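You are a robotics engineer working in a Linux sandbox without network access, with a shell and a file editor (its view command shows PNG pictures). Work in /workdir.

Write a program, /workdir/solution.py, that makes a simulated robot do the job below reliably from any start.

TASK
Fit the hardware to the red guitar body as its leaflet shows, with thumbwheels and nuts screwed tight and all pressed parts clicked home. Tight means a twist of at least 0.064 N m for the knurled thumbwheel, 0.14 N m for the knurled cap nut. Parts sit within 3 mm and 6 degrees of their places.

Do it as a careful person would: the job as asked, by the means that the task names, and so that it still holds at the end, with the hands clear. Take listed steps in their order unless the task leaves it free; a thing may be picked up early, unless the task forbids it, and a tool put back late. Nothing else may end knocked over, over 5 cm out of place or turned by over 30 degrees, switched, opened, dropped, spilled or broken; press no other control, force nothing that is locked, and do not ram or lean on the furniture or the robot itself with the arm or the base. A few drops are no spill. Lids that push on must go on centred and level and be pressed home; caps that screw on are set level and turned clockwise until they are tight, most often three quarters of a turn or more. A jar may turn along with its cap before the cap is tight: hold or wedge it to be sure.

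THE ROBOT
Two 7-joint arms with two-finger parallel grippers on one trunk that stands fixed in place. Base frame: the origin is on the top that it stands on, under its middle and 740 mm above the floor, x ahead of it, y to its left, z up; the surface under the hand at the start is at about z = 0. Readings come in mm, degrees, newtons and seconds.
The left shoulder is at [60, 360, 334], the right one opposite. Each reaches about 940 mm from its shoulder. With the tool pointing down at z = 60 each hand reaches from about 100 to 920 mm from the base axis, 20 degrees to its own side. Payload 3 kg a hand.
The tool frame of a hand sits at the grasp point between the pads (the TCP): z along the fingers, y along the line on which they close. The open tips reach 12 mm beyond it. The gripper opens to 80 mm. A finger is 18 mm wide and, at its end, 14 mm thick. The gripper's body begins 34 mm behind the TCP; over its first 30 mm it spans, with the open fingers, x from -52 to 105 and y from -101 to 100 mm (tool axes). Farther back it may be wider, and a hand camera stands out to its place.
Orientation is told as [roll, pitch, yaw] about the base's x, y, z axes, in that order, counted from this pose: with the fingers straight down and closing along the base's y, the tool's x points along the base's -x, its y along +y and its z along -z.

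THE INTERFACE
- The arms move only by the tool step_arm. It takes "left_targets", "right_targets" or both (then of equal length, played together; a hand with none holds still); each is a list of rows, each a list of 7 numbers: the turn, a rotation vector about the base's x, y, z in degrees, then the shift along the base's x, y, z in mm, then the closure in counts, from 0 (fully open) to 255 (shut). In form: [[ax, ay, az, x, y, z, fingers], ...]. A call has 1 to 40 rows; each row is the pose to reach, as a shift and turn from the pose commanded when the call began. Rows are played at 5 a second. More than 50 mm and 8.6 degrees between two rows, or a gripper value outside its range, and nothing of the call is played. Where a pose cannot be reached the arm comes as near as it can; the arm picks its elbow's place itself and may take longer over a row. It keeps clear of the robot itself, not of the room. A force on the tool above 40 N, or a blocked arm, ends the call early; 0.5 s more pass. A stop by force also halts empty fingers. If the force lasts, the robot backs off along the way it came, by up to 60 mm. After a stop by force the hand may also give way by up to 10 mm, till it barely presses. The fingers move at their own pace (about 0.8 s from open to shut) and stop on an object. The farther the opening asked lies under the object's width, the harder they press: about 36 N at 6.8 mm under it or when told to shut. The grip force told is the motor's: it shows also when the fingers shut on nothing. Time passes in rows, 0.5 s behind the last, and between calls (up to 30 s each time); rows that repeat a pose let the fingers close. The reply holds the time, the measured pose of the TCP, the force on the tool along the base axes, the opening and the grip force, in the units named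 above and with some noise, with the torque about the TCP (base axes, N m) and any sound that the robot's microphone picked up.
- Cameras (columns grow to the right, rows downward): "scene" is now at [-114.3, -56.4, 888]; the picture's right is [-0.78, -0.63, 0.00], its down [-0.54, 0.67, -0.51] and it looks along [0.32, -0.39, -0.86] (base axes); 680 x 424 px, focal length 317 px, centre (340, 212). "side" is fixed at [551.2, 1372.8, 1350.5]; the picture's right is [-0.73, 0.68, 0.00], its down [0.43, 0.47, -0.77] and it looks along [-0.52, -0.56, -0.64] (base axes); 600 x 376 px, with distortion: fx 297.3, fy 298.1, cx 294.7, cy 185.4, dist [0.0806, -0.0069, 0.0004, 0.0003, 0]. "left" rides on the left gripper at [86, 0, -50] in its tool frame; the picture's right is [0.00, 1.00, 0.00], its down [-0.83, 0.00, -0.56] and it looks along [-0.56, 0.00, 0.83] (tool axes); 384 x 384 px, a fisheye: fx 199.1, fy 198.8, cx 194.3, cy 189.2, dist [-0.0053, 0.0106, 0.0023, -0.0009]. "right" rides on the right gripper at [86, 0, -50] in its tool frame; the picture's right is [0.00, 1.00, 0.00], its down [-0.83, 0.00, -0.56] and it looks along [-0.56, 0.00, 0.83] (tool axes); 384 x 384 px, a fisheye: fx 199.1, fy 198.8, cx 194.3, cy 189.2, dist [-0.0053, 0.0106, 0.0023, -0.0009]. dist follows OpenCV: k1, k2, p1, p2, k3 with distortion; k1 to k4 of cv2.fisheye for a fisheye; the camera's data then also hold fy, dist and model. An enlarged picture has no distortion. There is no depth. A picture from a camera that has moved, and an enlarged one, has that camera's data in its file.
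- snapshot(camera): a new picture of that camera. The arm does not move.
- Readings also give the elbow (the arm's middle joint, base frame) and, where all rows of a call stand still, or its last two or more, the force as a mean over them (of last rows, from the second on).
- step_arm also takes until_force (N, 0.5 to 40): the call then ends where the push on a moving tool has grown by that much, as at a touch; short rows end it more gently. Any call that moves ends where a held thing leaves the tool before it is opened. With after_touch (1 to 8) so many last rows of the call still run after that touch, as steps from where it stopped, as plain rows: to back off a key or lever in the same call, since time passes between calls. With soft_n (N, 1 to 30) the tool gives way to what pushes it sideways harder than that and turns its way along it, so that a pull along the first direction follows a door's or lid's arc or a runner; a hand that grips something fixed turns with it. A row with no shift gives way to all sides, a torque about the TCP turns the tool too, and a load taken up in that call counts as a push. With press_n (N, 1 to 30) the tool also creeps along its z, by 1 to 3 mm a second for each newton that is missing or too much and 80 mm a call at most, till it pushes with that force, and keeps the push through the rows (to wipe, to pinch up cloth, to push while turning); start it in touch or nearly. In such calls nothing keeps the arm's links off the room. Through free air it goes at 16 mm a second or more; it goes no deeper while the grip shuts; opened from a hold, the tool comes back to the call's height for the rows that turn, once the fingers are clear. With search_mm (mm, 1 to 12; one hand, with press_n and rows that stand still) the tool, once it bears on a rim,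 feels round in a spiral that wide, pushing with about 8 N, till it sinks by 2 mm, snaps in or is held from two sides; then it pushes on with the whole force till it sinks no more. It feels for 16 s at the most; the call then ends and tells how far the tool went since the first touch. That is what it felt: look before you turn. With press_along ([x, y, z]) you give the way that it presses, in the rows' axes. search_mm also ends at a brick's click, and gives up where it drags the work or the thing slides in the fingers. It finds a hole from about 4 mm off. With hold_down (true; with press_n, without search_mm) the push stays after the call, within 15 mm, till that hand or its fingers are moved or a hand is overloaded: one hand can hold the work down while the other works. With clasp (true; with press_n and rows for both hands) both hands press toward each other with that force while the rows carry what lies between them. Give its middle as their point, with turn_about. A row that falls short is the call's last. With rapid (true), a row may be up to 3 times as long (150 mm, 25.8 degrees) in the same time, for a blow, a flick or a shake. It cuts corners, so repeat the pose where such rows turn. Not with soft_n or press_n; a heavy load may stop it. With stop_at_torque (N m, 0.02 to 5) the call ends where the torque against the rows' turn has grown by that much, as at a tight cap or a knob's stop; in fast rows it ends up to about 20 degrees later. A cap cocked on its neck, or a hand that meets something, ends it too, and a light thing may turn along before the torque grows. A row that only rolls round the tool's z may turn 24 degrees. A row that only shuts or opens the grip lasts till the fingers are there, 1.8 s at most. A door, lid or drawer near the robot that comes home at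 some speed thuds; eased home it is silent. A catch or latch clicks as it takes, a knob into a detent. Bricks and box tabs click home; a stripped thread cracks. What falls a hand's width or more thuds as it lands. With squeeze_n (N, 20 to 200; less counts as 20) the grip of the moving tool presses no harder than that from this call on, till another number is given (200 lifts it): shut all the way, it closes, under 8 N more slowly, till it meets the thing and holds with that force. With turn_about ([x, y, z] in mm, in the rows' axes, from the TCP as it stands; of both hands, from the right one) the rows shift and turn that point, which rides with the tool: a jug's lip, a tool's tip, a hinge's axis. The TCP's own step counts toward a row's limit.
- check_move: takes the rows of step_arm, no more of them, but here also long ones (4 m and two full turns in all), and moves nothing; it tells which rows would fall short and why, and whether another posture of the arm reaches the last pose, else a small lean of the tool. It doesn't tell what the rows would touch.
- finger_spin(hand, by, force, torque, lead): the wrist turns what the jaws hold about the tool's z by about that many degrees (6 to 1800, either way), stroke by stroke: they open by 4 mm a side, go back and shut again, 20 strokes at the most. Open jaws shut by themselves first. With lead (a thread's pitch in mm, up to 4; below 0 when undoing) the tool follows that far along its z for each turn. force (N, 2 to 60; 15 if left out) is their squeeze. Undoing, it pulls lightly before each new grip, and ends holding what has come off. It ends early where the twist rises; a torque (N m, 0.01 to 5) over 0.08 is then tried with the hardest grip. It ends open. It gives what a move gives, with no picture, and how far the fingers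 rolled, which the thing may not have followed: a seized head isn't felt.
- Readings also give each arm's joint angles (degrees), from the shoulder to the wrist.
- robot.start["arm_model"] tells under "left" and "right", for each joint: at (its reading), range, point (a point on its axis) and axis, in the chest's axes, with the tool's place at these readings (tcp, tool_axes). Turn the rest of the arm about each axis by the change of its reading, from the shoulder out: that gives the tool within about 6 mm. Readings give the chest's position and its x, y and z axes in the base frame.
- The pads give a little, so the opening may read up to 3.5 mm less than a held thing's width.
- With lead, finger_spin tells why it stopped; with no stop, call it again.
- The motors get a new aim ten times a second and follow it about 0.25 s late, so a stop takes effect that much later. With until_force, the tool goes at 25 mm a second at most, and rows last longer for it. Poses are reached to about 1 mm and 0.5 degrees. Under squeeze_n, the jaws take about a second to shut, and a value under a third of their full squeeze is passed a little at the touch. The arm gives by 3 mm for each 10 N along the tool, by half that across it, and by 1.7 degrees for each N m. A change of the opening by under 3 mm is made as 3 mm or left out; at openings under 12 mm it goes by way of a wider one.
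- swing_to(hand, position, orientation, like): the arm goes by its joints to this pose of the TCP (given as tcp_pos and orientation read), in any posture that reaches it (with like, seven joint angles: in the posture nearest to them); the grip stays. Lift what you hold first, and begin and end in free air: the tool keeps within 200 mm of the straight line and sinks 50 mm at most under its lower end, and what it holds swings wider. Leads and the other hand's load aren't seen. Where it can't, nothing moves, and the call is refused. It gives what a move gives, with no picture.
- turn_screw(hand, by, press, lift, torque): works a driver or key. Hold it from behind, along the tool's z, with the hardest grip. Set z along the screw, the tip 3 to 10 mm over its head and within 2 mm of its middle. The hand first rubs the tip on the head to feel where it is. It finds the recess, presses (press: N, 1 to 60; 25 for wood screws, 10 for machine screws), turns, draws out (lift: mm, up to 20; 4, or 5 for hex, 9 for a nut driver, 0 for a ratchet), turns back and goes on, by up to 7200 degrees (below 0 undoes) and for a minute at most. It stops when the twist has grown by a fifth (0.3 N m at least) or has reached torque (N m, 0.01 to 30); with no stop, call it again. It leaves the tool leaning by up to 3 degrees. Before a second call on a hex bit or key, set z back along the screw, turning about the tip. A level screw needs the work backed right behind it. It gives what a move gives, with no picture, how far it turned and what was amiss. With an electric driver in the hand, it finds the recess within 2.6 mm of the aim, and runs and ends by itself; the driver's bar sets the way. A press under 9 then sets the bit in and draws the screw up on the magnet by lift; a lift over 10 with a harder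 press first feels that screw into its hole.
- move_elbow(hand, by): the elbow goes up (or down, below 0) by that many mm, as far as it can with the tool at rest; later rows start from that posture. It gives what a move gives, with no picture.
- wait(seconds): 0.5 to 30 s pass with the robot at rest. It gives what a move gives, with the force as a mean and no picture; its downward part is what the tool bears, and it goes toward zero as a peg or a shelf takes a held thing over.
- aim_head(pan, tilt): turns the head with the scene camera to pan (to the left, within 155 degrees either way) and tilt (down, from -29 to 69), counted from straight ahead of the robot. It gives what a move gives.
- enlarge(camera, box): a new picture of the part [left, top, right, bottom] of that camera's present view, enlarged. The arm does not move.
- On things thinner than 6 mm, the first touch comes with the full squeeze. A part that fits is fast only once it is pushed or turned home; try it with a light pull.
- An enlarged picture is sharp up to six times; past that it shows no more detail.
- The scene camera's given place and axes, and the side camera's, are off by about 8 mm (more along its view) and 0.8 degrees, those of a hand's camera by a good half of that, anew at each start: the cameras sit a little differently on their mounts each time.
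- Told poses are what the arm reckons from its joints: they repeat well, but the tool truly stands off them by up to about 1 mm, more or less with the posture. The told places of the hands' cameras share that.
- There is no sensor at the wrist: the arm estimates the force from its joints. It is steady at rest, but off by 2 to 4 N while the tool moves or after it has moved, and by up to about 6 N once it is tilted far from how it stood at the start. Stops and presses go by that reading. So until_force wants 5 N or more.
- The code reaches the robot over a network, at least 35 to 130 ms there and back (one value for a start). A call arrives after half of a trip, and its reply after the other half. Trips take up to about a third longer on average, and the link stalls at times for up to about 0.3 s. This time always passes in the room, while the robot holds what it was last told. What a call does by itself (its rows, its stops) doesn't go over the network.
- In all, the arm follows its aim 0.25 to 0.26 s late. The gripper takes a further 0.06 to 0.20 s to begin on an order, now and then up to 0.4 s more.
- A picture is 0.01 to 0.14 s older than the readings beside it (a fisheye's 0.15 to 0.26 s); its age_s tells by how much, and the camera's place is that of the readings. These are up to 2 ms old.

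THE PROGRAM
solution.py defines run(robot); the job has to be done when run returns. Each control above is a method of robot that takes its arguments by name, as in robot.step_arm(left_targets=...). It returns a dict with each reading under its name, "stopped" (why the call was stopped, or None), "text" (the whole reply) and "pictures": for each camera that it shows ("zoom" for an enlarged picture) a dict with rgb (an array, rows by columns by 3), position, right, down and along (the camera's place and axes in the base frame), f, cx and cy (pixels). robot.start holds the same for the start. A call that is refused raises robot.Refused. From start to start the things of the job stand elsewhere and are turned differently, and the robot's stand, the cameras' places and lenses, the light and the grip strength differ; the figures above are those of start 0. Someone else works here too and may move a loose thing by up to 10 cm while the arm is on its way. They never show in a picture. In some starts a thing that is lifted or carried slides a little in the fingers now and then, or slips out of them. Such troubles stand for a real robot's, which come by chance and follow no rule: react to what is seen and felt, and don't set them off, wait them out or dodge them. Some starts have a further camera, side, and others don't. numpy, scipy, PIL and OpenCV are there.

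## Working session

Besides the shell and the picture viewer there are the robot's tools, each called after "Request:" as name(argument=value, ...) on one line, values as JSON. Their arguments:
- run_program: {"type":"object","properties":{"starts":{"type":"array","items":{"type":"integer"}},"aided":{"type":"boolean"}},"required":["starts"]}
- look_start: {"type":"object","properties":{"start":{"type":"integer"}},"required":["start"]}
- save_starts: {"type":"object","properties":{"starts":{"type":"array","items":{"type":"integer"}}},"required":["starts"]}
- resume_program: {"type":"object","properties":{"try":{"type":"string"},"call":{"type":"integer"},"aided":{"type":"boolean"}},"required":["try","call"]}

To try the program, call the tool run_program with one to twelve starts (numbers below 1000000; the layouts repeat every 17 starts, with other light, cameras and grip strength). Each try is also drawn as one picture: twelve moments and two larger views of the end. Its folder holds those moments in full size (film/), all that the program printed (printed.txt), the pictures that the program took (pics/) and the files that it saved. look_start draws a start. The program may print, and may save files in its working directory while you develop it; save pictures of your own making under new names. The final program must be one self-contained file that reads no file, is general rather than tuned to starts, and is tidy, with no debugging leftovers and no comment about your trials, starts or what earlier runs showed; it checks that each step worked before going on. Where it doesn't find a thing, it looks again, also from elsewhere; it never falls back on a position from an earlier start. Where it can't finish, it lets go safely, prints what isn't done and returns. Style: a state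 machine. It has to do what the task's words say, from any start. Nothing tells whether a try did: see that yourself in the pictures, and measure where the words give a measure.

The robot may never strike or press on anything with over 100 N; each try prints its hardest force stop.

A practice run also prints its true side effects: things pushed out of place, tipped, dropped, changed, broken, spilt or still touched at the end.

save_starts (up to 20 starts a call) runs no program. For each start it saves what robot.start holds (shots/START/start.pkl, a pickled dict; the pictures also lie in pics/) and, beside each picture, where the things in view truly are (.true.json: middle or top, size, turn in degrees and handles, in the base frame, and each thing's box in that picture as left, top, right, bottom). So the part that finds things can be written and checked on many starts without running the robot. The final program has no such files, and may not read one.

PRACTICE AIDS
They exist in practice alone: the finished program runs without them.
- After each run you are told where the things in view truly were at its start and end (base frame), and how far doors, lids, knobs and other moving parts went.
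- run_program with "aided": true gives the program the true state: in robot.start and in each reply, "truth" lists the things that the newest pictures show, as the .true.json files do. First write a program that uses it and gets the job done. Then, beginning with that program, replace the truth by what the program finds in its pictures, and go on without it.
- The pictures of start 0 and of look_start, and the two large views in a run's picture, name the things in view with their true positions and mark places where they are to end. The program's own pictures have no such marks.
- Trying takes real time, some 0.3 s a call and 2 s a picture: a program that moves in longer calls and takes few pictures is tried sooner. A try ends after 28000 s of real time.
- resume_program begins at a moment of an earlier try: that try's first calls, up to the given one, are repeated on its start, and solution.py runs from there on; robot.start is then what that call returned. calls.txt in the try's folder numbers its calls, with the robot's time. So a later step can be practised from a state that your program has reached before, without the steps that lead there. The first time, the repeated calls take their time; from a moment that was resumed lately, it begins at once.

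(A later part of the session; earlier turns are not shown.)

Request:
run_program(starts=[410,412,414,415,416,417,418,419,420,421,422,423], aided=true)

```text
start 410: the program ran to its end; ended at 1455 s after 910 calls; force stops 0; side effects: none; picture: runs/040_start410/film.png
truly, at the start (base frame, mm): gold pickup middle [203.0, 67.0, 10.0], turned 9.0 degrees; black pickup middle [144.0, -94.0, 10.0], turned 173.0 degrees; preamp battery middle [132.0, 50.0, 9.0], turned -137.0 degrees; guitar bridge middle [115.0, -474.0, 8.0], turned 150.0 degrees; gold tailpiece middle [304.0, -390.0, 7.0], turned 97.0 degrees; cream pickup ring middle [387.0, 212.0, 18.0], turned -88.0 degrees; cream pickup ring middle [389.0, 128.0, 18.0], turned -88.0 degrees; white pickguard middle [484.0, 175.0, 16.0], turned -88.0 degrees; four-pot control panel middle [321.0, -540.0, 15.0], turned -178.0 degrees; black control knob middle [221.0, -304.0, 9.0], turned 152.0 degrees; black control knob middle [565.0, -516.0, 9.0], turned -4.0 degrees; black control knob middle [505.0, -306.0, 9.0], turned 44.0 degrees; black control knob middle [556.0, -463.0, 9.0], turned 38.0 degrees; toggle switch middle [115.0, -248.0, 19.0], turned -108.0 degrees; orange switch cap middle [492.0, -489.0, 31.0], turned -77.0 degrees; gold output jack middle [256.0, -444.0, 13.0], turned -15.0 degrees
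truly, at the end (base frame, mm): 
done 0/20, setbacks 7, 1455 s, real 2271, cpu 414

start 412: the program ran to its end; ended at 1356 s after 1008 calls; force stops 0; side effects: none; picture: runs/040_start412/film.png
truly, at the start (base frame, mm): gold pickup middle [45.0, -220.0, 10.0], turned -35.0 degrees; black pickup middle [147.0, -233.0, 10.0], turned -7.0 degrees; preamp battery middle [312.0, 6.0, 9.0], turned 164.0 degrees; guitar bridge middle [367.0, -692.0, 8.0], turned 179.0 degrees; gold tailpiece middle [216.0, -760.0, 7.0], turned -99.0 degrees; cream pickup ring middle [343.0, -102.0, 18.0], turned -75.0 degrees; cream pickup ring middle [366.0, -183.0, 18.0], turned -75.0 degrees; white pickguard middle [446.0, -115.0, 16.0], turned -75.0 degrees; four-pot control panel middle [192.0, -823.0, 15.0], turned 180.0 degrees; black control knob middle [454.0, -406.0, 9.0], turned 51.0 degrees; black control knob middle [363.0, -829.0, 9.0], turned -87.0 degrees; black control knob middle [492.0, -721.0, 9.0], turned -35.0 degrees; black control knob middle [323.0, -707.0, 9.0], turned -7.0 degrees; toggle switch middle [108.0, -518.0, 19.0], turned 127.0 degrees; gold output jack middle [224.0, -663.0, 13.0], turned -100.0 degrees; knurled thumbwheel middle [65.0, -589.0, 4.0], turned -127.0 degrees
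truly, at the end (base frame, mm): gold pickup middle [45.0, -220.0, 10.0], turned -35.0 degrees; black pickup middle [147.0, -233.0, 10.0], turned -7.0 degrees; preamp battery middle [312.0, 6.0, 9.0], turned 164.0 degrees; guitar bridge middle [157.0, -573.0, 8.0], turned -129.0 degrees; gold tailpiece middle [216.0, -760.0, 7.0], turned -99.0 degrees; cream pickup ring middle [343.0, -102.0, 18.0], turned -75.0 degrees; cream pickup ring middle [366.0, -183.0, 18.0], turned -75.0 degrees; white pickguard middle [581.0, -66.0, 2.0], turned 91.0 degrees; four-pot control panel middle [540.0, -767.0, 15.0], turned 30.0 degrees; black control knob middle [454.0, -406.0, 9.0], turned 51.0 degrees; black control knob middle [363.0, -829.0, 9.0], turned -87.0 degrees; black control knob middle [492.0, -721.0, 9.0], turned -35.0 degrees; black control knob middle [323.0, -707.0, 9.0], turned -7.0 degrees; toggle switch middle [108.0, -518.0, 19.0], turned 127.0 degrees; orange switch cap middle [116.0, -689.0, 9.0], turned -134.0 degrees; gold output jack middle [224.0, -663.0, 13.0], turned -100.0 degrees
done 0/20, setbacks 8, 1356 s, real 1830, cpu 134

start 414: the program ran to its end; ended at 1341 s after 1016 calls; force stops 1, the hardest at 40 N; side effects: none; picture: runs/040_start414/film.png
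truly, at the start (base frame, mm): gold pickup middle [160.0, -240.0, 10.0], turned 12.0 degrees; black pickup middle [106.0, -115.0, 10.0], turned -39.0 degrees; preamp battery middle [180.0, 88.0, 9.0], turned -23.0 degrees; guitar bridge middle [237.0, -523.0, 8.0], turned 146.0 degrees; gold tailpiece middle [670.0, -636.0, 7.0], turned -20.0 degrees; cream pickup ring middle [435.0, 95.0, 18.0], turned -80.0 degrees; cream pickup ring middle [449.0, 12.0, 18.0], turned -80.0 degrees; white pickguard middle [536.0, 72.0, 16.0], turned -80.0 degrees; four-pot control panel middle [80.0, -591.0, 15.0], turned 171.0 degrees; black control knob middle [511.0, -666.0, 9.0], turned 134.0 degrees; black control knob middle [442.0, -501.0, 9.0], turned -86.0 degrees; black control knob middle [656.0, -528.0, 9.0], turned 133.0 degrees; black control knob middle [403.0, -581.0, 9.0], turned -104.0 degrees; toggle switch middle [315.0, -593.0, 19.0], turned 61.0 degrees; orange switch cap middle [457.0, -655.0, 31.0], turned -90.0 degrees; gold output jack middle [306.0, -682.0, 13.0], turned 164.0 degrees
truly, at the end (base frame, mm): gold pickup middle [381.0, -209.0, 48.0], turned -89.0 degrees; black pickup middle [380.0, -297.0, 48.0], turned -90.0 degrees; preamp battery middle [302.0, -218.0, 43.0], turned -90.0 degrees; guitar bridge middle [237.0, -523.0, 8.0], turned 146.0 degrees; gold tailpiece middle [670.0, -636.0, 7.0], turned -20.0 degrees; cream pickup ring middle [435.0, 95.0, 18.0], turned -80.0 degrees; cream pickup ring middle [380.0, -297.0, 54.0], turned -90.0 degrees; white pickguard middle [301.0, -217.0, 57.0], turned -90.0 degrees; four-pot control panel middle [288.0, -363.0, 53.0], turned 90.0 degrees; black control knob middle [511.0, -666.0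, 9.0], turned 134.0 degrees; black control knob middle [442.0, -501.0, 9.0], turned -86.0 degrees; black control knob middle [656.0, -528.0, 9.0], turned 133.0 degrees; black control knob middle [403.0, -581.0, 9.0], turned -104.0 degrees; toggle switch middle [251.0, -16.0, 19.0], turned 154.0 degrees; gold output jack middle [312.0, -617.0, 13.0], turned 99.0 degrees; knurled thumbwheel middle [370.0, -523.0, 4.0], turned -133.0 degrees
done 6/20, setbacks 4, 1341 s, real 1781, cpu 114

start 415: the program ran to its end; ended at 1456 s after 826 calls; force stops 0; side effects: none; picture: runs/040_start415/film.png
truly, at the start (base frame, mm): gold pickup middle [192.0, 50.0, 10.0], turned -114.0 degrees; black pickup middle [166.0, -208.0, 10.0], turned -50.0 degrees; preamp battery middle [306.0, -136.0, 9.0], turned 23.0 degrees; guitar bridge middle [197.0, -422.0, 8.0], turned -22.0 degrees; gold tailpiece middle [126.0, -620.0, 7.0], turned -163.0 degrees; cream pickup ring middle [446.0, 28.0, 18.0], turned -110.0 degrees; cream pickup ring middle [417.0, -51.0, 18.0], turned -110.0 degrees; white pickguard middle [523.0, -42.0, 16.0], turned -110.0 degrees; four-pot control panel middle [315.0, -748.0, 15.0], turned 3.0 degrees; black control knob middle [327.0, -582.0, 9.0], turned -94.0 degrees; black control knob middle [463.0, -575.0, 9.0], turned 75.0 degrees; black control knob middle [575.0, -690.0, 9.0], turned -67.0 degrees; black control knob middle [613.0, -736.0, 9.0], turned -123.0 degrees; toggle switch middle [678.0, -762.0, 19.0], turned 127.0 degrees; orange switch cap middle [465.0, -738.0, 31.0], turned -87.0 degrees; gold output jack middle [367.0, -644.0, 13.0], turned -80.0 degrees
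truly, at the end (base frame, mm): gold pickup middle [192.0, 50.0, 10.0], turned -114.0 degrees; black pickup middle [166.0, -208.0, 10.0], turned -50.0 degrees; preamp battery middle [306.0, -136.0, 9.0], turned 23.0 degrees; guitar bridge middle [289.0, -17.0, 8.0], turned 151.0 degrees; gold tailpiece middle [131.0, -697.0, 7.0], turned 120.0 degrees; cream pickup ring middle [446.0, 28.0, 18.0], turned -110.0 degrees; cream pickup ring middle [417.0, -51.0, 18.0], turned -110.0 degrees; white pickguard middle [523.0, -42.0, 16.0], turned -110.0 degrees; four-pot control panel middle [315.0, -748.0, 15.0], turned 3.0 degrees; black control knob middle [575.0, -690.0, 9.0], turned -67.0 degrees; black control knob middle [613.0, -736.0, 9.0], turned -123.0 degrees; toggle switch middle [678.0, -762.0, 19.0], turned 127.0 degrees; orange switch cap middle [465.0, -738.0, 31.0], turned -87.0 degrees; gold output jack middle [530.0, -182.0, 15.0], turned 16.0 degrees; knurled thumbwheel middle [184.0, -776.0, 4.0], turned -46.0 degrees; knurled cap nut middle [635.0, 2.0, 8.0], turned 4.0 degrees
done 0/20, setbacks 2, 1456 s, real 2281, cpu 348

start 416: the program ran to its end; ended at 1451 s after 910 calls; force stops 0; side effects: none; picture: runs/040_start416/film.png
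truly, at the start (base frame, mm): gold pickup middle [233.0, 151.0, 10.0], turned 17.0 degrees; black pickup middle [143.0, 86.0, 10.0], turned -49.0 degrees; preamp battery middle [183.0, -48.0, 9.0], turned 81.0 degrees; guitar bridge middle [360.0, -530.0, 8.0], turned -175.0 degrees; gold tailpiece middle [194.0, -227.0, 7.0], turned -123.0 degrees; cream pickup ring middle [401.0, 97.0, 18.0], turned -121.0 degrees; cream pickup ring middle [357.0, 25.0, 18.0], turned -121.0 degrees; white pickguard middle [462.0, 13.0, 16.0], turned -121.0 degrees; four-pot control panel middle [203.0, -631.0, 15.0], turned 52.0 degrees; black control knob middle [142.0, -458.0, 9.0], turned -11.0 degrees; black control knob middle [504.0, -477.0, 9.0], turned -42.0 degrees; black control knob middle [242.0, -471.0, 9.0], turned -40.0 degrees; black control knob middle [674.0, -535.0, 9.0], turned -49.0 degrees; toggle switch middle [524.0, -266.0, 19.0], turned 132.0 degrees; orange switch cap middle [422.0, -608.0, 31.0], turned -90.0 degrees; gold output jack middle [661.0, -666.0, 13.0], turned -95.0 degrees
truly, at the end (base frame, mm): gold pickup middle [233.0, 151.0, 10.0], turned 17.0 degrees; black pickup middle [187.0, 52.0, 10.0], turned -148.0 degrees; preamp battery middle [183.0, -48.0, 9.0], turned 81.0 degrees; guitar bridge middle [270.0, -618.0, 8.0], turned -89.0 degrees; gold tailpiece middle [194.0, -227.0, 7.0], turned -123.0 degrees; cream pickup ring middle [401.0, 97.0, 18.0], turned -121.0 degrees; cream pickup ring middle [357.0, 25.0, 18.0], turned -121.0 degrees; white pickguard middle [216.0, -475.0, 15.0], turned -13.0 degrees; four-pot control panel middle [250.0, 2.0, 15.0], turned -90.0 degrees; black control knob middle [142.0, -458.0,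 9.0], turned -11.0 degrees; black control knob middle [504.0, -477.0, 9.0], turned -42.0 degrees; toggle switch middle [524.0, -266.0, 19.0], turned 132.0 degrees; gold output jack middle [661.0, -666.0, 13.0], turned -95.0 degrees; knurled cap nut middle [533.0, -554.0, 8.0], turned -11.0 degrees; knurled thumbwheel middle [477.0, -560.0, 4.0], turned -40.0 degrees; knurled cap nut middle [631.0, 52.0, 8.0], turned 163.0 degrees
done 0/20, setbacks 5, 1451 s, real 2100, cpu 316

start 417: the program ran to its end; ended at 1407 s after 1028 calls; force stops 1, the hardest at 40 N; side effects: none; picture: runs/040_start417/film.png
truly, at the start (base frame, mm): gold pickup middle [188.0, 61.0, 10.0], turned -107.0 degrees; black pickup middle [98.0, -106.0, 10.0], turned -132.0 degrees; preamp battery middle [611.0, -16.0, 9.0], turned -142.0 degrees; guitar bridge middle [279.0, -632.0, 8.0], turned -95.0 degrees; gold tailpiece middle [285.0, -690.0, 7.0], turned -90.0 degrees; cream pickup ring middle [385.0, -8.0, 18.0], turned -90.0 degrees; cream pickup ring middle [385.0, -92.0, 18.0], turned -90.0 degrees; white pickguard middle [481.0, -48.0, 16.0], turned -90.0 degrees; four-pot control panel middle [283.0, -762.0, 15.0], turned 22.0 degrees; black control knob middle [147.0, -542.0, 9.0], turned 2.0 degrees; black control knob middle [581.0, -643.0, 9.0], turned 132.0 degrees; black control knob middle [541.0, -637.0, 9.0], turned -91.0 degrees; black control knob middle [511.0, -587.0, 9.0], turned 18.0 degrees; toggle switch middle [197.0, -584.0, 19.0], turned -97.0 degrees; orange switch cap middle [420.0, -751.0, 31.0], turned -83.0 degrees; gold output jack middle [507.0, -751.0, 13.0], turned 160.0 degrees
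truly, at the end (base frame, mm): gold pickup middle [381.0, -308.0, 48.0], turned 90.0 degrees; black pickup middle [381.0, -397.0, 48.0], turned -90.0 degrees; preamp battery middle [302.0, -320.0, 43.0], turned -90.0 degrees; guitar bridge middle [110.0, -698.0, 8.0], turned 150.0 degrees; gold tailpiece middle [285.0, -690.0, 7.0], turned -90.0 degrees; cream pickup ring middle [385.0, -8.0, 18.0], turned -90.0 degrees; cream pickup ring middle [380.0, -397.0, 54.0], turned 90.0 degrees; white pickguard middle [301.0, -317.0, 57.0], turned -90.0 degrees; four-pot control panel middle [288.0, -463.0, 52.0], turned -90.0 degrees; black control knob middle [147.0, -542.0, 9.0], turned 2.0 degrees; black control knob middle [581.0, -643.0, 9.0], turned 132.0 degrees; black control knob middle [541.0, -637.0, 9.0], turned -91.0 degrees; black control knob middle [231.0, 24.0, 9.0], turned -163.0 degrees; toggle switch middle [197.0, -584.0, 19.0], turned -97.0 degrees; orange switch cap middle [420.0, -751.0, 31.0], turned -83.0 degrees; gold output jack middle [507.0, -751.0, 13.0], turned 160.0 degrees
done 6/20, setbacks 2, 1407 s, real 1861, cpu 98

start 418: the program ran to its end; ended at 1373 s after 963 calls; force stops 0; side effects: none; picture: runs/040_start418/film.png
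truly, at the start (base frame, mm): gold pickup middle [112.0, 189.0, 10.0], turned 87.0 degrees; black pickup middle [153.0, 22.0, 10.0], turned -112.0 degrees; preamp battery middle [425.0, -86.0, 9.0], turned -102.0 degrees; guitar bridge middle [189.0, -396.0, 8.0], turned 27.0 degrees; gold tailpiece middle [210.0, -244.0, 7.0], turned 51.0 degrees; cream pickup ring middle [380.0, 129.0, 18.0], turned -109.0 degrees; cream pickup ring middle [353.0, 49.0, 18.0], turned -109.0 degrees; white pickguard middle [458.0, 61.0, 16.0], turned -109.0 degrees; four-pot control panel middle [238.0, -659.0, 15.0], turned 1.0 degrees; black control knob middle [579.0, -536.0, 9.0], turned -90.0 degrees; black control knob middle [250.0, -474.0, 9.0], turned -105.0 degrees; black control knob middle [514.0, -461.0, 9.0], turned -99.0 degrees; black control knob middle [191.0, -607.0, 9.0], turned 40.0 degrees; toggle switch middle [525.0, -594.0, 19.0], turned 11.0 degrees; orange switch cap middle [442.0, -636.0, 31.0], turned -93.0 degrees; gold output jack middle [367.0, -589.0, 13.0], turned -81.0 degrees
truly, at the end (base frame, mm): gold pickup middle [112.0, 189.0, 10.0], turned 87.0 degrees; black pickup middle [153.0, 22.0, 10.0], turned -112.0 degrees; preamp battery middle [611.0, 59.0, 9.0], turned -38.0 degrees; guitar bridge middle [189.0, -396.0, 8.0], turned 27.0 degrees; gold tailpiece middle [251.0, -37.0, 7.0], turned 0.0 degrees; cream pickup ring middle [380.0, 129.0, 18.0], turned -109.0 degrees; cream pickup ring middle [220.0, 130.0, 4.0], turned 150.0 degrees; white pickguard middle [458.0, 61.0, 16.0], turned -109.0 degrees; four-pot control panel middle [290.0, -598.0, 15.0], turned 120.0 degrees; toggle switch middle [314.0, -57.0, 19.0], turned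 -2.0 degrees; gold output jack middle [367.0, -589.0, 13.0], turned -81.0 degrees; knurled cap nut middle [624.0, -638.0, 8.0], turned -107.0 degrees; knurled thumbwheel middle [494.0, -705.0, 4.0], turned -28.0 degrees; knurled cap nut middle [578.0, 160.0, 8.0], turned 25.0 degrees; ribbed parts board middle [409.0, 75.0, 7.0], turned -109.0 degrees; short silver pole piece middle [303.0, 234.0, 16.0], turned -90.0 degrees
done 0/20, setbacks 8, 1373 s, real 1957, cpu 226

start 419: the program ran to its end; ended at 1438 s after 945 calls; force stops 0; side effects: none; picture: runs/040_start419/film.png
truly, at the start (base frame, mm): gold pickup middle [417.0, 357.0, 10.0], turned 179.0 degrees; black pickup middle [159.0, 250.0, 10.0], turned -73.0 degrees; preamp battery middle [217.0, -4.0, 9.0], turned -106.0 degrees; guitar bridge middle [187.0, -94.0, 8.0], turned -89.0 degrees; gold tailpiece middle [100.0, -187.0, 7.0], turned 46.0 degrees; cream pickup ring middle [334.0, 241.0, 18.0], turned -92.0 degrees; cream pickup ring middle [331.0, 157.0, 18.0], turned -92.0 degrees; white pickguard middle [428.0, 198.0, 16.0], turned -92.0 degrees; four-pot control panel middle [312.0, -403.0, 15.0], turned 171.0 degrees; black control knob middle [526.0, -262.0, 9.0], turned 43.0 degrees; black control knob middle [514.0, -52.0, 9.0], turned -101.0 degrees; black control knob middle [230.0, -483.0, 9.0], turned -132.0 degrees; black control knob middle [410.0, -313.0, 9.0], turned -47.0 degrees; toggle switch middle [320.0, -328.0, 19.0], turned 20.0 degrees; orange switch cap middle [483.0, -467.0, 31.0], turned -83.0 degrees; gold output jack middle [568.0, -399.0, 13.0], turned 58.0 degrees
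truly, at the end (base frame, mm): gold pickup middle [417.0, 357.0, 10.0], turned 179.0 degrees; black pickup middle [159.0, 250.0, 10.0], turned -73.0 degrees; preamp battery middle [217.0, -4.0, 9.0], turned -106.0 degrees; guitar bridge middle [187.0, -94.0, 8.0], turned -89.0 degrees; gold tailpiece middle [129.0, 143.0, 7.0], turned -60.0 degrees; cream pickup ring middle [336.0, 243.0, 18.0], turned -94.0 degrees; cream pickup ring middle [334.0, 160.0, 18.0], turned -95.0 degrees; white pickguard middle [428.0, 198.0, 16.0], turned -92.0 degrees; four-pot control panel middle [312.0, -403.0, 15.0], turned 171.0 degrees; black control knob middle [526.0, -262.0, 9.0], turned 43.0 degrees; black control knob middle [514.0, -52.0, 9.0], turned -101.0 degrees; black control knob middle [410.0, -313.0, 9.0], turned -47.0 degrees; toggle switch middle [416.0, 103.0, 14.0], turned -113.0 degrees; orange switch cap middle [483.0, -467.0, 31.0], turned -83.0 degrees; gold output jack middle [568.0, -399.0, 13.0], turned 58.0 degrees; knurled thumbwheel middle [206.0, -253.0, 4.0], turned 66.0 degrees
done 0/20, setbacks 4, 1438 s, real 2246, cpu 279

start 420: the program ran to its end; ended at 1470 s after 1068 calls; force stops 1, the hardest at 40 N; side effects: none; picture: runs/040_start420/film.png
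truly, at the start (base frame, mm): gold pickup middle [177.0, 110.0, 10.0], turned 75.0 degrees; black pickup middle [174.0, -62.0, 10.0], turned 64.0 degrees; preamp battery middle [66.0, 230.0, 9.0], turned -46.0 degrees; guitar bridge middle [146.0, -237.0, 8.0], turned -53.0 degrees; gold tailpiece middle [566.0, -405.0, 7.0], turned -77.0 degrees; cream pickup ring middle [362.0, 333.0, 18.0], turned -105.0 degrees; cream pickup ring middle [340.0, 252.0, 18.0], turned -105.0 degrees; white pickguard middle [444.0, 269.0, 16.0], turned -105.0 degrees; four-pot control panel middle [337.0, -489.0, 15.0], turned 0.0 degrees; black control knob middle [517.0, 62.0, 9.0], turned -172.0 degrees; black control knob middle [328.0, -282.0, 9.0], turned 144.0 degrees; black control knob middle [582.0, -324.0, 9.0], turned -53.0 degrees; black control knob middle [547.0, -472.0, 9.0], turned 43.0 degrees; toggle switch middle [207.0, -337.0, 19.0], turned 114.0 degrees; orange switch cap middle [422.0, -422.0, 31.0], turned -93.0 degrees; gold output jack middle [493.0, -317.0, 13.0], turned -120.0 degrees
truly, at the end (base frame, mm): gold pickup middle [381.0, -8.0, 48.0], turned -90.0 degrees; black pickup middle [381.0, -97.0, 48.0], turned 90.0 degrees; guitar bridge middle [146.0, -237.0, 8.0], turned -53.0 degrees; gold tailpiece middle [566.0, -405.0, 7.0], turned -77.0 degrees; cream pickup ring middle [362.0, 333.0, 18.0], turned -105.0 degrees; cream pickup ring middle [380.0, -97.0, 54.0], turned -90.0 degrees; white pickguard middle [301.0, -17.0, 57.0], turned -90.0 degrees; four-pot control panel middle [288.0, -163.0, 52.0], turned 90.0 degrees; black control knob middle [517.0, 62.0, 9.0], turned -172.0 degrees; black control knob middle [582.0, -324.0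, 9.0], turned -53.0 degrees; black control knob middle [231.0, 125.0, 9.0], turned -46.0 degrees; toggle switch middle [207.0, -337.0, 19.0], turned 114.0 degrees; orange switch cap middle [153.0, 86.0, 9.0], turned -59.0 degrees; gold output jack middle [527.0, -236.0, 12.0], turned -123.0 degrees; knurled thumbwheel middle [287.0, -405.0, 4.0], turned 16.0 degrees; knurled cap nut middle [505.0, 135.0, 8.0], turned -9.0 degrees
done 6/20, setbacks 7, 1469 s, real 1996, cpu 124

start 421: the program ran to its end; ended at 1282 s after 817 calls; force stops 0; side effects: none; picture: runs/040_start421/film.png
truly, at the start (base frame, mm): gold pickup middle [266.0, -86.0, 10.0], turned 67.0 degrees; black pickup middle [226.0, -176.0, 10.0], turned -2.0 degrees; preamp battery middle [344.0, -276.0, 9.0], turned -51.0 degrees; guitar bridge middle [142.0, -544.0, 8.0], turned -34.0 degrees; gold tailpiece middle [197.0, -780.0, 7.0], turned -101.0 degrees; cream pickup ring middle [466.0, -86.0, 18.0], turned -83.0 degrees; cream pickup ring middle [477.0, -169.0, 18.0], turned -83.0 degrees; white pickguard middle [566.0, -114.0, 16.0], turned -83.0 degrees; four-pot control panel middle [215.0, -874.0, 15.0], turned 176.0 degrees; black control knob middle [301.0, -708.0, 9.0], turned -147.0 degrees; black control knob middle [562.0, -825.0, 9.0], turned -117.0 degrees; black control knob middle [410.0, -751.0, 9.0], turned -109.0 degrees; toggle switch middle [361.0, -723.0, 19.0], turned 101.0 degrees; gold output jack middle [623.0, -781.0, 13.0], turned 134.0 degrees; knurled thumbwheel middle [76.0, -685.0, 4.0], turned 123.0 degrees; knurled cap nut middle [433.0, -289.0, 8.0], turned -135.0 degrees
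truly, at the end (base frame, mm): gold pickup middle [266.0, -86.0, 10.0], turned 67.0 degrees; black pickup middle [226.0, -176.0, 10.0], turned -2.0 degrees; preamp battery middle [213.0, -683.0, 9.0], turned 98.0 degrees; guitar bridge middle [142.0, -544.0, 8.0], turned -34.0 degrees; gold tailpiece middle [131.0, -777.0, 7.0], turned -90.0 degrees; cream pickup ring middle [466.0, -86.0, 18.0], turned -83.0 degrees; cream pickup ring middle [412.0, -228.0, 4.0], turned -107.0 degrees; white pickguard middle [566.0, -114.0, 16.0], turned -83.0 degrees; four-pot control panel middle [215.0, -874.0, 15.0], turned 176.0 degrees; black control knob middle [301.0, -708.0, 9.0], turned -147.0 degrees; black control knob middle [562.0, -825.0, 9.0], turned -117.0 degrees; knurled thumbwheel middle [76.0, -685.0, 4.0], turned 123.0 degrees; knurled cap nut middle [433.0, -289.0, 8.0], turned -135.0 degrees; knurled thumbwheel middle [211.0, -454.0, 4.0], turned 126.0 degrees; knurled cap nut middle [374.0, -52.0, 8.0], turned -148.0 degrees; switch holder middle [480.0, -821.0, 11.0], turned -88.0 degrees
done 0/20, setbacks 3, 1282 s, real 2103, cpu 270

start 422: the program ran to its end; ended at 1409 s after 937 calls; force stops 0; side effects: none; picture: runs/040_start422/film.png
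truly, at the start (base frame, mm): gold pickup middle [165.0, -236.0, 10.0], turned -48.0 degrees; black pickup middle [191.0, -56.0, 10.0], turned 169.0 degrees; preamp battery middle [254.0, -17.0, 9.0], turned 95.0 degrees; guitar bridge middle [158.0, -463.0, 8.0], turned -23.0 degrees; gold tailpiece middle [117.0, -577.0, 7.0], turned 156.0 degrees; cream pickup ring middle [407.0, -16.0, 18.0], turned -97.0 degrees; cream pickup ring middle [397.0, -100.0, 18.0], turned -97.0 degrees; white pickguard middle [497.0, -67.0, 16.0], turned -97.0 degrees; four-pot control panel middle [229.0, -766.0, 15.0], turned 163.0 degrees; black control knob middle [522.0, -382.0, 9.0], turned 37.0 degrees; black control knob middle [284.0, -605.0, 9.0], turned -29.0 degrees; black control knob middle [214.0, -679.0, 9.0], turned 126.0 degrees; toggle switch middle [438.0, -783.0, 19.0], turned -113.0 degrees; gold output jack middle [469.0, -644.0, 13.0], turned -167.0 degrees; knurled thumbwheel middle [212.0, -572.0, 4.0], turned -37.0 degrees; knurled cap nut middle [312.0, 15.0, 8.0], turned 38.0 degrees
truly, at the end (base frame, mm): gold pickup middle [165.0, -236.0, 10.0], turned -48.0 degrees; black pickup middle [169.0, 4.0, 10.0], turned 25.0 degrees; preamp battery middle [254.0, -17.0, 9.0], turned 95.0 degrees; guitar bridge middle [110.0, -697.0, 8.0], turned 120.0 degrees; gold tailpiece middle [117.0, -577.0, 7.0], turned 156.0 degrees; cream pickup ring middle [407.0, -16.0, 18.0], turned -97.0 degrees; cream pickup ring middle [397.0, -99.0, 18.0], turned -96.0 degrees; white pickguard middle [491.0, -172.0, 5.0], turned 170.0 degrees; four-pot control panel middle [228.0, -769.0, 15.0], turned 166.0 degrees; black control knob middle [522.0, -382.0, 9.0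], turned 37.0 degrees; gold output jack middle [469.0, -644.0, 13.0], turned -167.0 degrees; knurled cap nut middle [312.0, 15.0, 8.0], turned 38.0 degrees; knurled cap nut middle [310.0, -164.0, 8.0], turned -174.0 degrees; guitar body leaflet middle [643.0, -375.0, 183.0], turned -90.0 degrees; ribbed parts board middle [447.0, -63.0, 7.0], turned -97.0 degrees; bass tuner middle [280.0, 645.0, 25.0], turned -90.0 degrees
done 0/20, setbacks 3, 1409 s, real 2239, cpu 326

start 423: the program ran to its end; ended at 1344 s after 1043 calls; force stops 1, the hardest at 40 N; side effects: none; picture: runs/040_start423/film.png
truly, at the start (base frame, mm): gold pickup middle [221.0, 4.0, 10.0], turned -28.0 degrees; black pickup middle [165.0, -194.0, 10.0], turned -134.0 degrees; preamp battery middle [194.0, -324.0, 9.0], turned 125.0 degrees; guitar bridge middle [555.0, -659.0, 8.0], turned 0.0 degrees; gold tailpiece middle [61.0, -586.0, 7.0], turned -81.0 degrees; cream pickup ring middle [387.0, 1.0, 18.0], turned -72.0 degrees; cream pickup ring middle [412.0, -79.0, 18.0], turned -72.0 degrees; white pickguard middle [490.0, -8.0, 16.0], turned -72.0 degrees; four-pot control panel middle [320.0, -760.0, 15.0], turned 0.0 degrees; black control knob middle [665.0, -804.0, 9.0], turned -87.0 degrees; black control knob middle [270.0, -570.0, 9.0], turned -73.0 degrees; black control knob middle [502.0, -563.0, 9.0], turned -22.0 degrees; black control knob middle [627.0, -686.0, 9.0], turned 48.0 degrees; toggle switch middle [370.0, -644.0, 19.0], turned -22.0 degrees; gold output jack middle [694.0, -738.0, 13.0], turned -94.0 degrees; knurled thumbwheel middle [540.0, -745.0, 4.0], turned -11.0 degrees
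truly, at the end (base frame, mm): gold pickup middle [381.0, -309.0, 48.0], turned -89.0 degrees; guitar bridge middle [555.0, -659.0, 8.0], turned 0.0 degrees; gold tailpiece middle [210.0, -16.0, 7.0], turned -30.0 degrees; cream pickup ring middle [387.0, 1.0, 18.0], turned -72.0 degrees; cream pickup ring middle [380.0, -397.0, 54.0], turned 90.0 degrees; white pickguard middle [301.0, -317.0, 57.0], turned -90.0 degrees; four-pot control panel middle [288.0, -463.0, 52.0], turned -90.0 degrees; black control knob middle [665.0, -804.0, 9.0], turned -87.0 degrees; black control knob middle [502.0, -563.0, 9.0], turned -22.0 degrees; black control knob middle [350.0, -737.0, 9.0], turned -113.0 degrees; toggle switch middle [273.0, -679.0, 19.0], turned 121.0 degrees; gold output jack middle [694.0, -738.0, 13.0], turned -94.0 degrees; knurled thumbwheel middle [151.0, -696.0, 4.0], turned 128.0 degrees; knurled cap nut middle [504.0, -177.0, 8.0], turned -144.0 degrees; knurled thumbwheel middle [403.0, -812.0, 4.0], turned 104.0 degrees; knurled cap nut middle [588.0, -66.0, 8.0], turned 147.0 degrees
done 6/20, setbacks 5, 1344 s, real 1823, cpu 112
```

```bash
cd /workdir; ls; ls runs 2>/dev/null | tail -5; cat dev/dl.sh
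```

```text
dev
pics
runs
shots
solution.py
src
src_v1
src_v2
src_v3
src_v4
src_v5
src_v6
start0
040_start419
040_start420
040_start421
040_start422
040_start423
#!/bin/bash
# log of drop tests
python3 - "$@" <<'P'
import sys,re
for d in sys.argv[1:]:
    print('\n=====',d,end='')
    for l in open('/workdir/runs/%s/log.txt'%d):
        l=re.sub(r' +',' ',l.rstrip().replace('. ',' ').replace('.]',']')).replace('[ ','[')
        m=re.match(r' \[(\d+) (\d+)s cpu\d+\] (\w+) ?(.*)',l)
        if m:
            n,t,s,x=m.groups()
            if s=='LOCATE': print(' L@%s %s'%(n,re.sub(r' q\[.*','',x).replace(' at ','').replace(' right','').replace(' relay','').split()[-0 if 0 else 0][:0]+re.sub(r' q\[.*','',x).replace(' at ','').replace(' right','').replace(' relay','').replace('pickup','pu').replace('control ','').replace('toggle ','').replace('output ','')),end='')
            elif s=='STROKE': print(' stroke@%s%s'%(n,x),end='')
            elif s in('SEEK','SURVEY','NUDGE','PRESS','FINISH','INSPECT','RAKE'): print(' %s@%s'%(s[:4],n),end='')
            elif s=='SET_DOWN': print(' SD@%s'%n,end='')
        elif l.startswith('Traceback'): print('\n  CRASH'); break
        elif l.startswith(' leads'): print(re.sub(r' leads #\d+',' ',l),end='')
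        elif l.startswith(' #') or l.startswith(' stock') or 'lies tipped' in l or 'SET_DOWN' in l and 'slipped' in l and last=='DROP': pass
        elif l.startswith('INSPECTED'):
            m=re.match(r'INSPECTED .*?(\[.*?\]) yaw(\S+) lie(\S+) -> (\w+) \|(.*)',l); p=[float(v) for v in m[1][1:-1].split()]
            ts=re.findall(r'\[(-?\d+), (-?\d+), (-?\d+)\] y(\S+) t(\d+)',m[5]); ts.sort(key=lambda t:(int(t[0])-p[0])**2+(int(t[1])-p[1])**2)
            print('\n      => %s y%s lie%s %s| %s '%(m[1],m[2],m[3],'' if m[4]=='CHOOSE' else m[4],'[%s %s %s] y%s t%s'%ts[0] if ts else '?'),end='')
        elif l.startswith('TEST'): print('\n'+l,end='')
        else: print(' <<%s>>'%re.sub(r'; the commanded.*|stopped (in row \d+ )?\(\w+ hand\): | guitar=False| tilt\d+$','',l)[:110],end='')
        last=l[:4]
P
```

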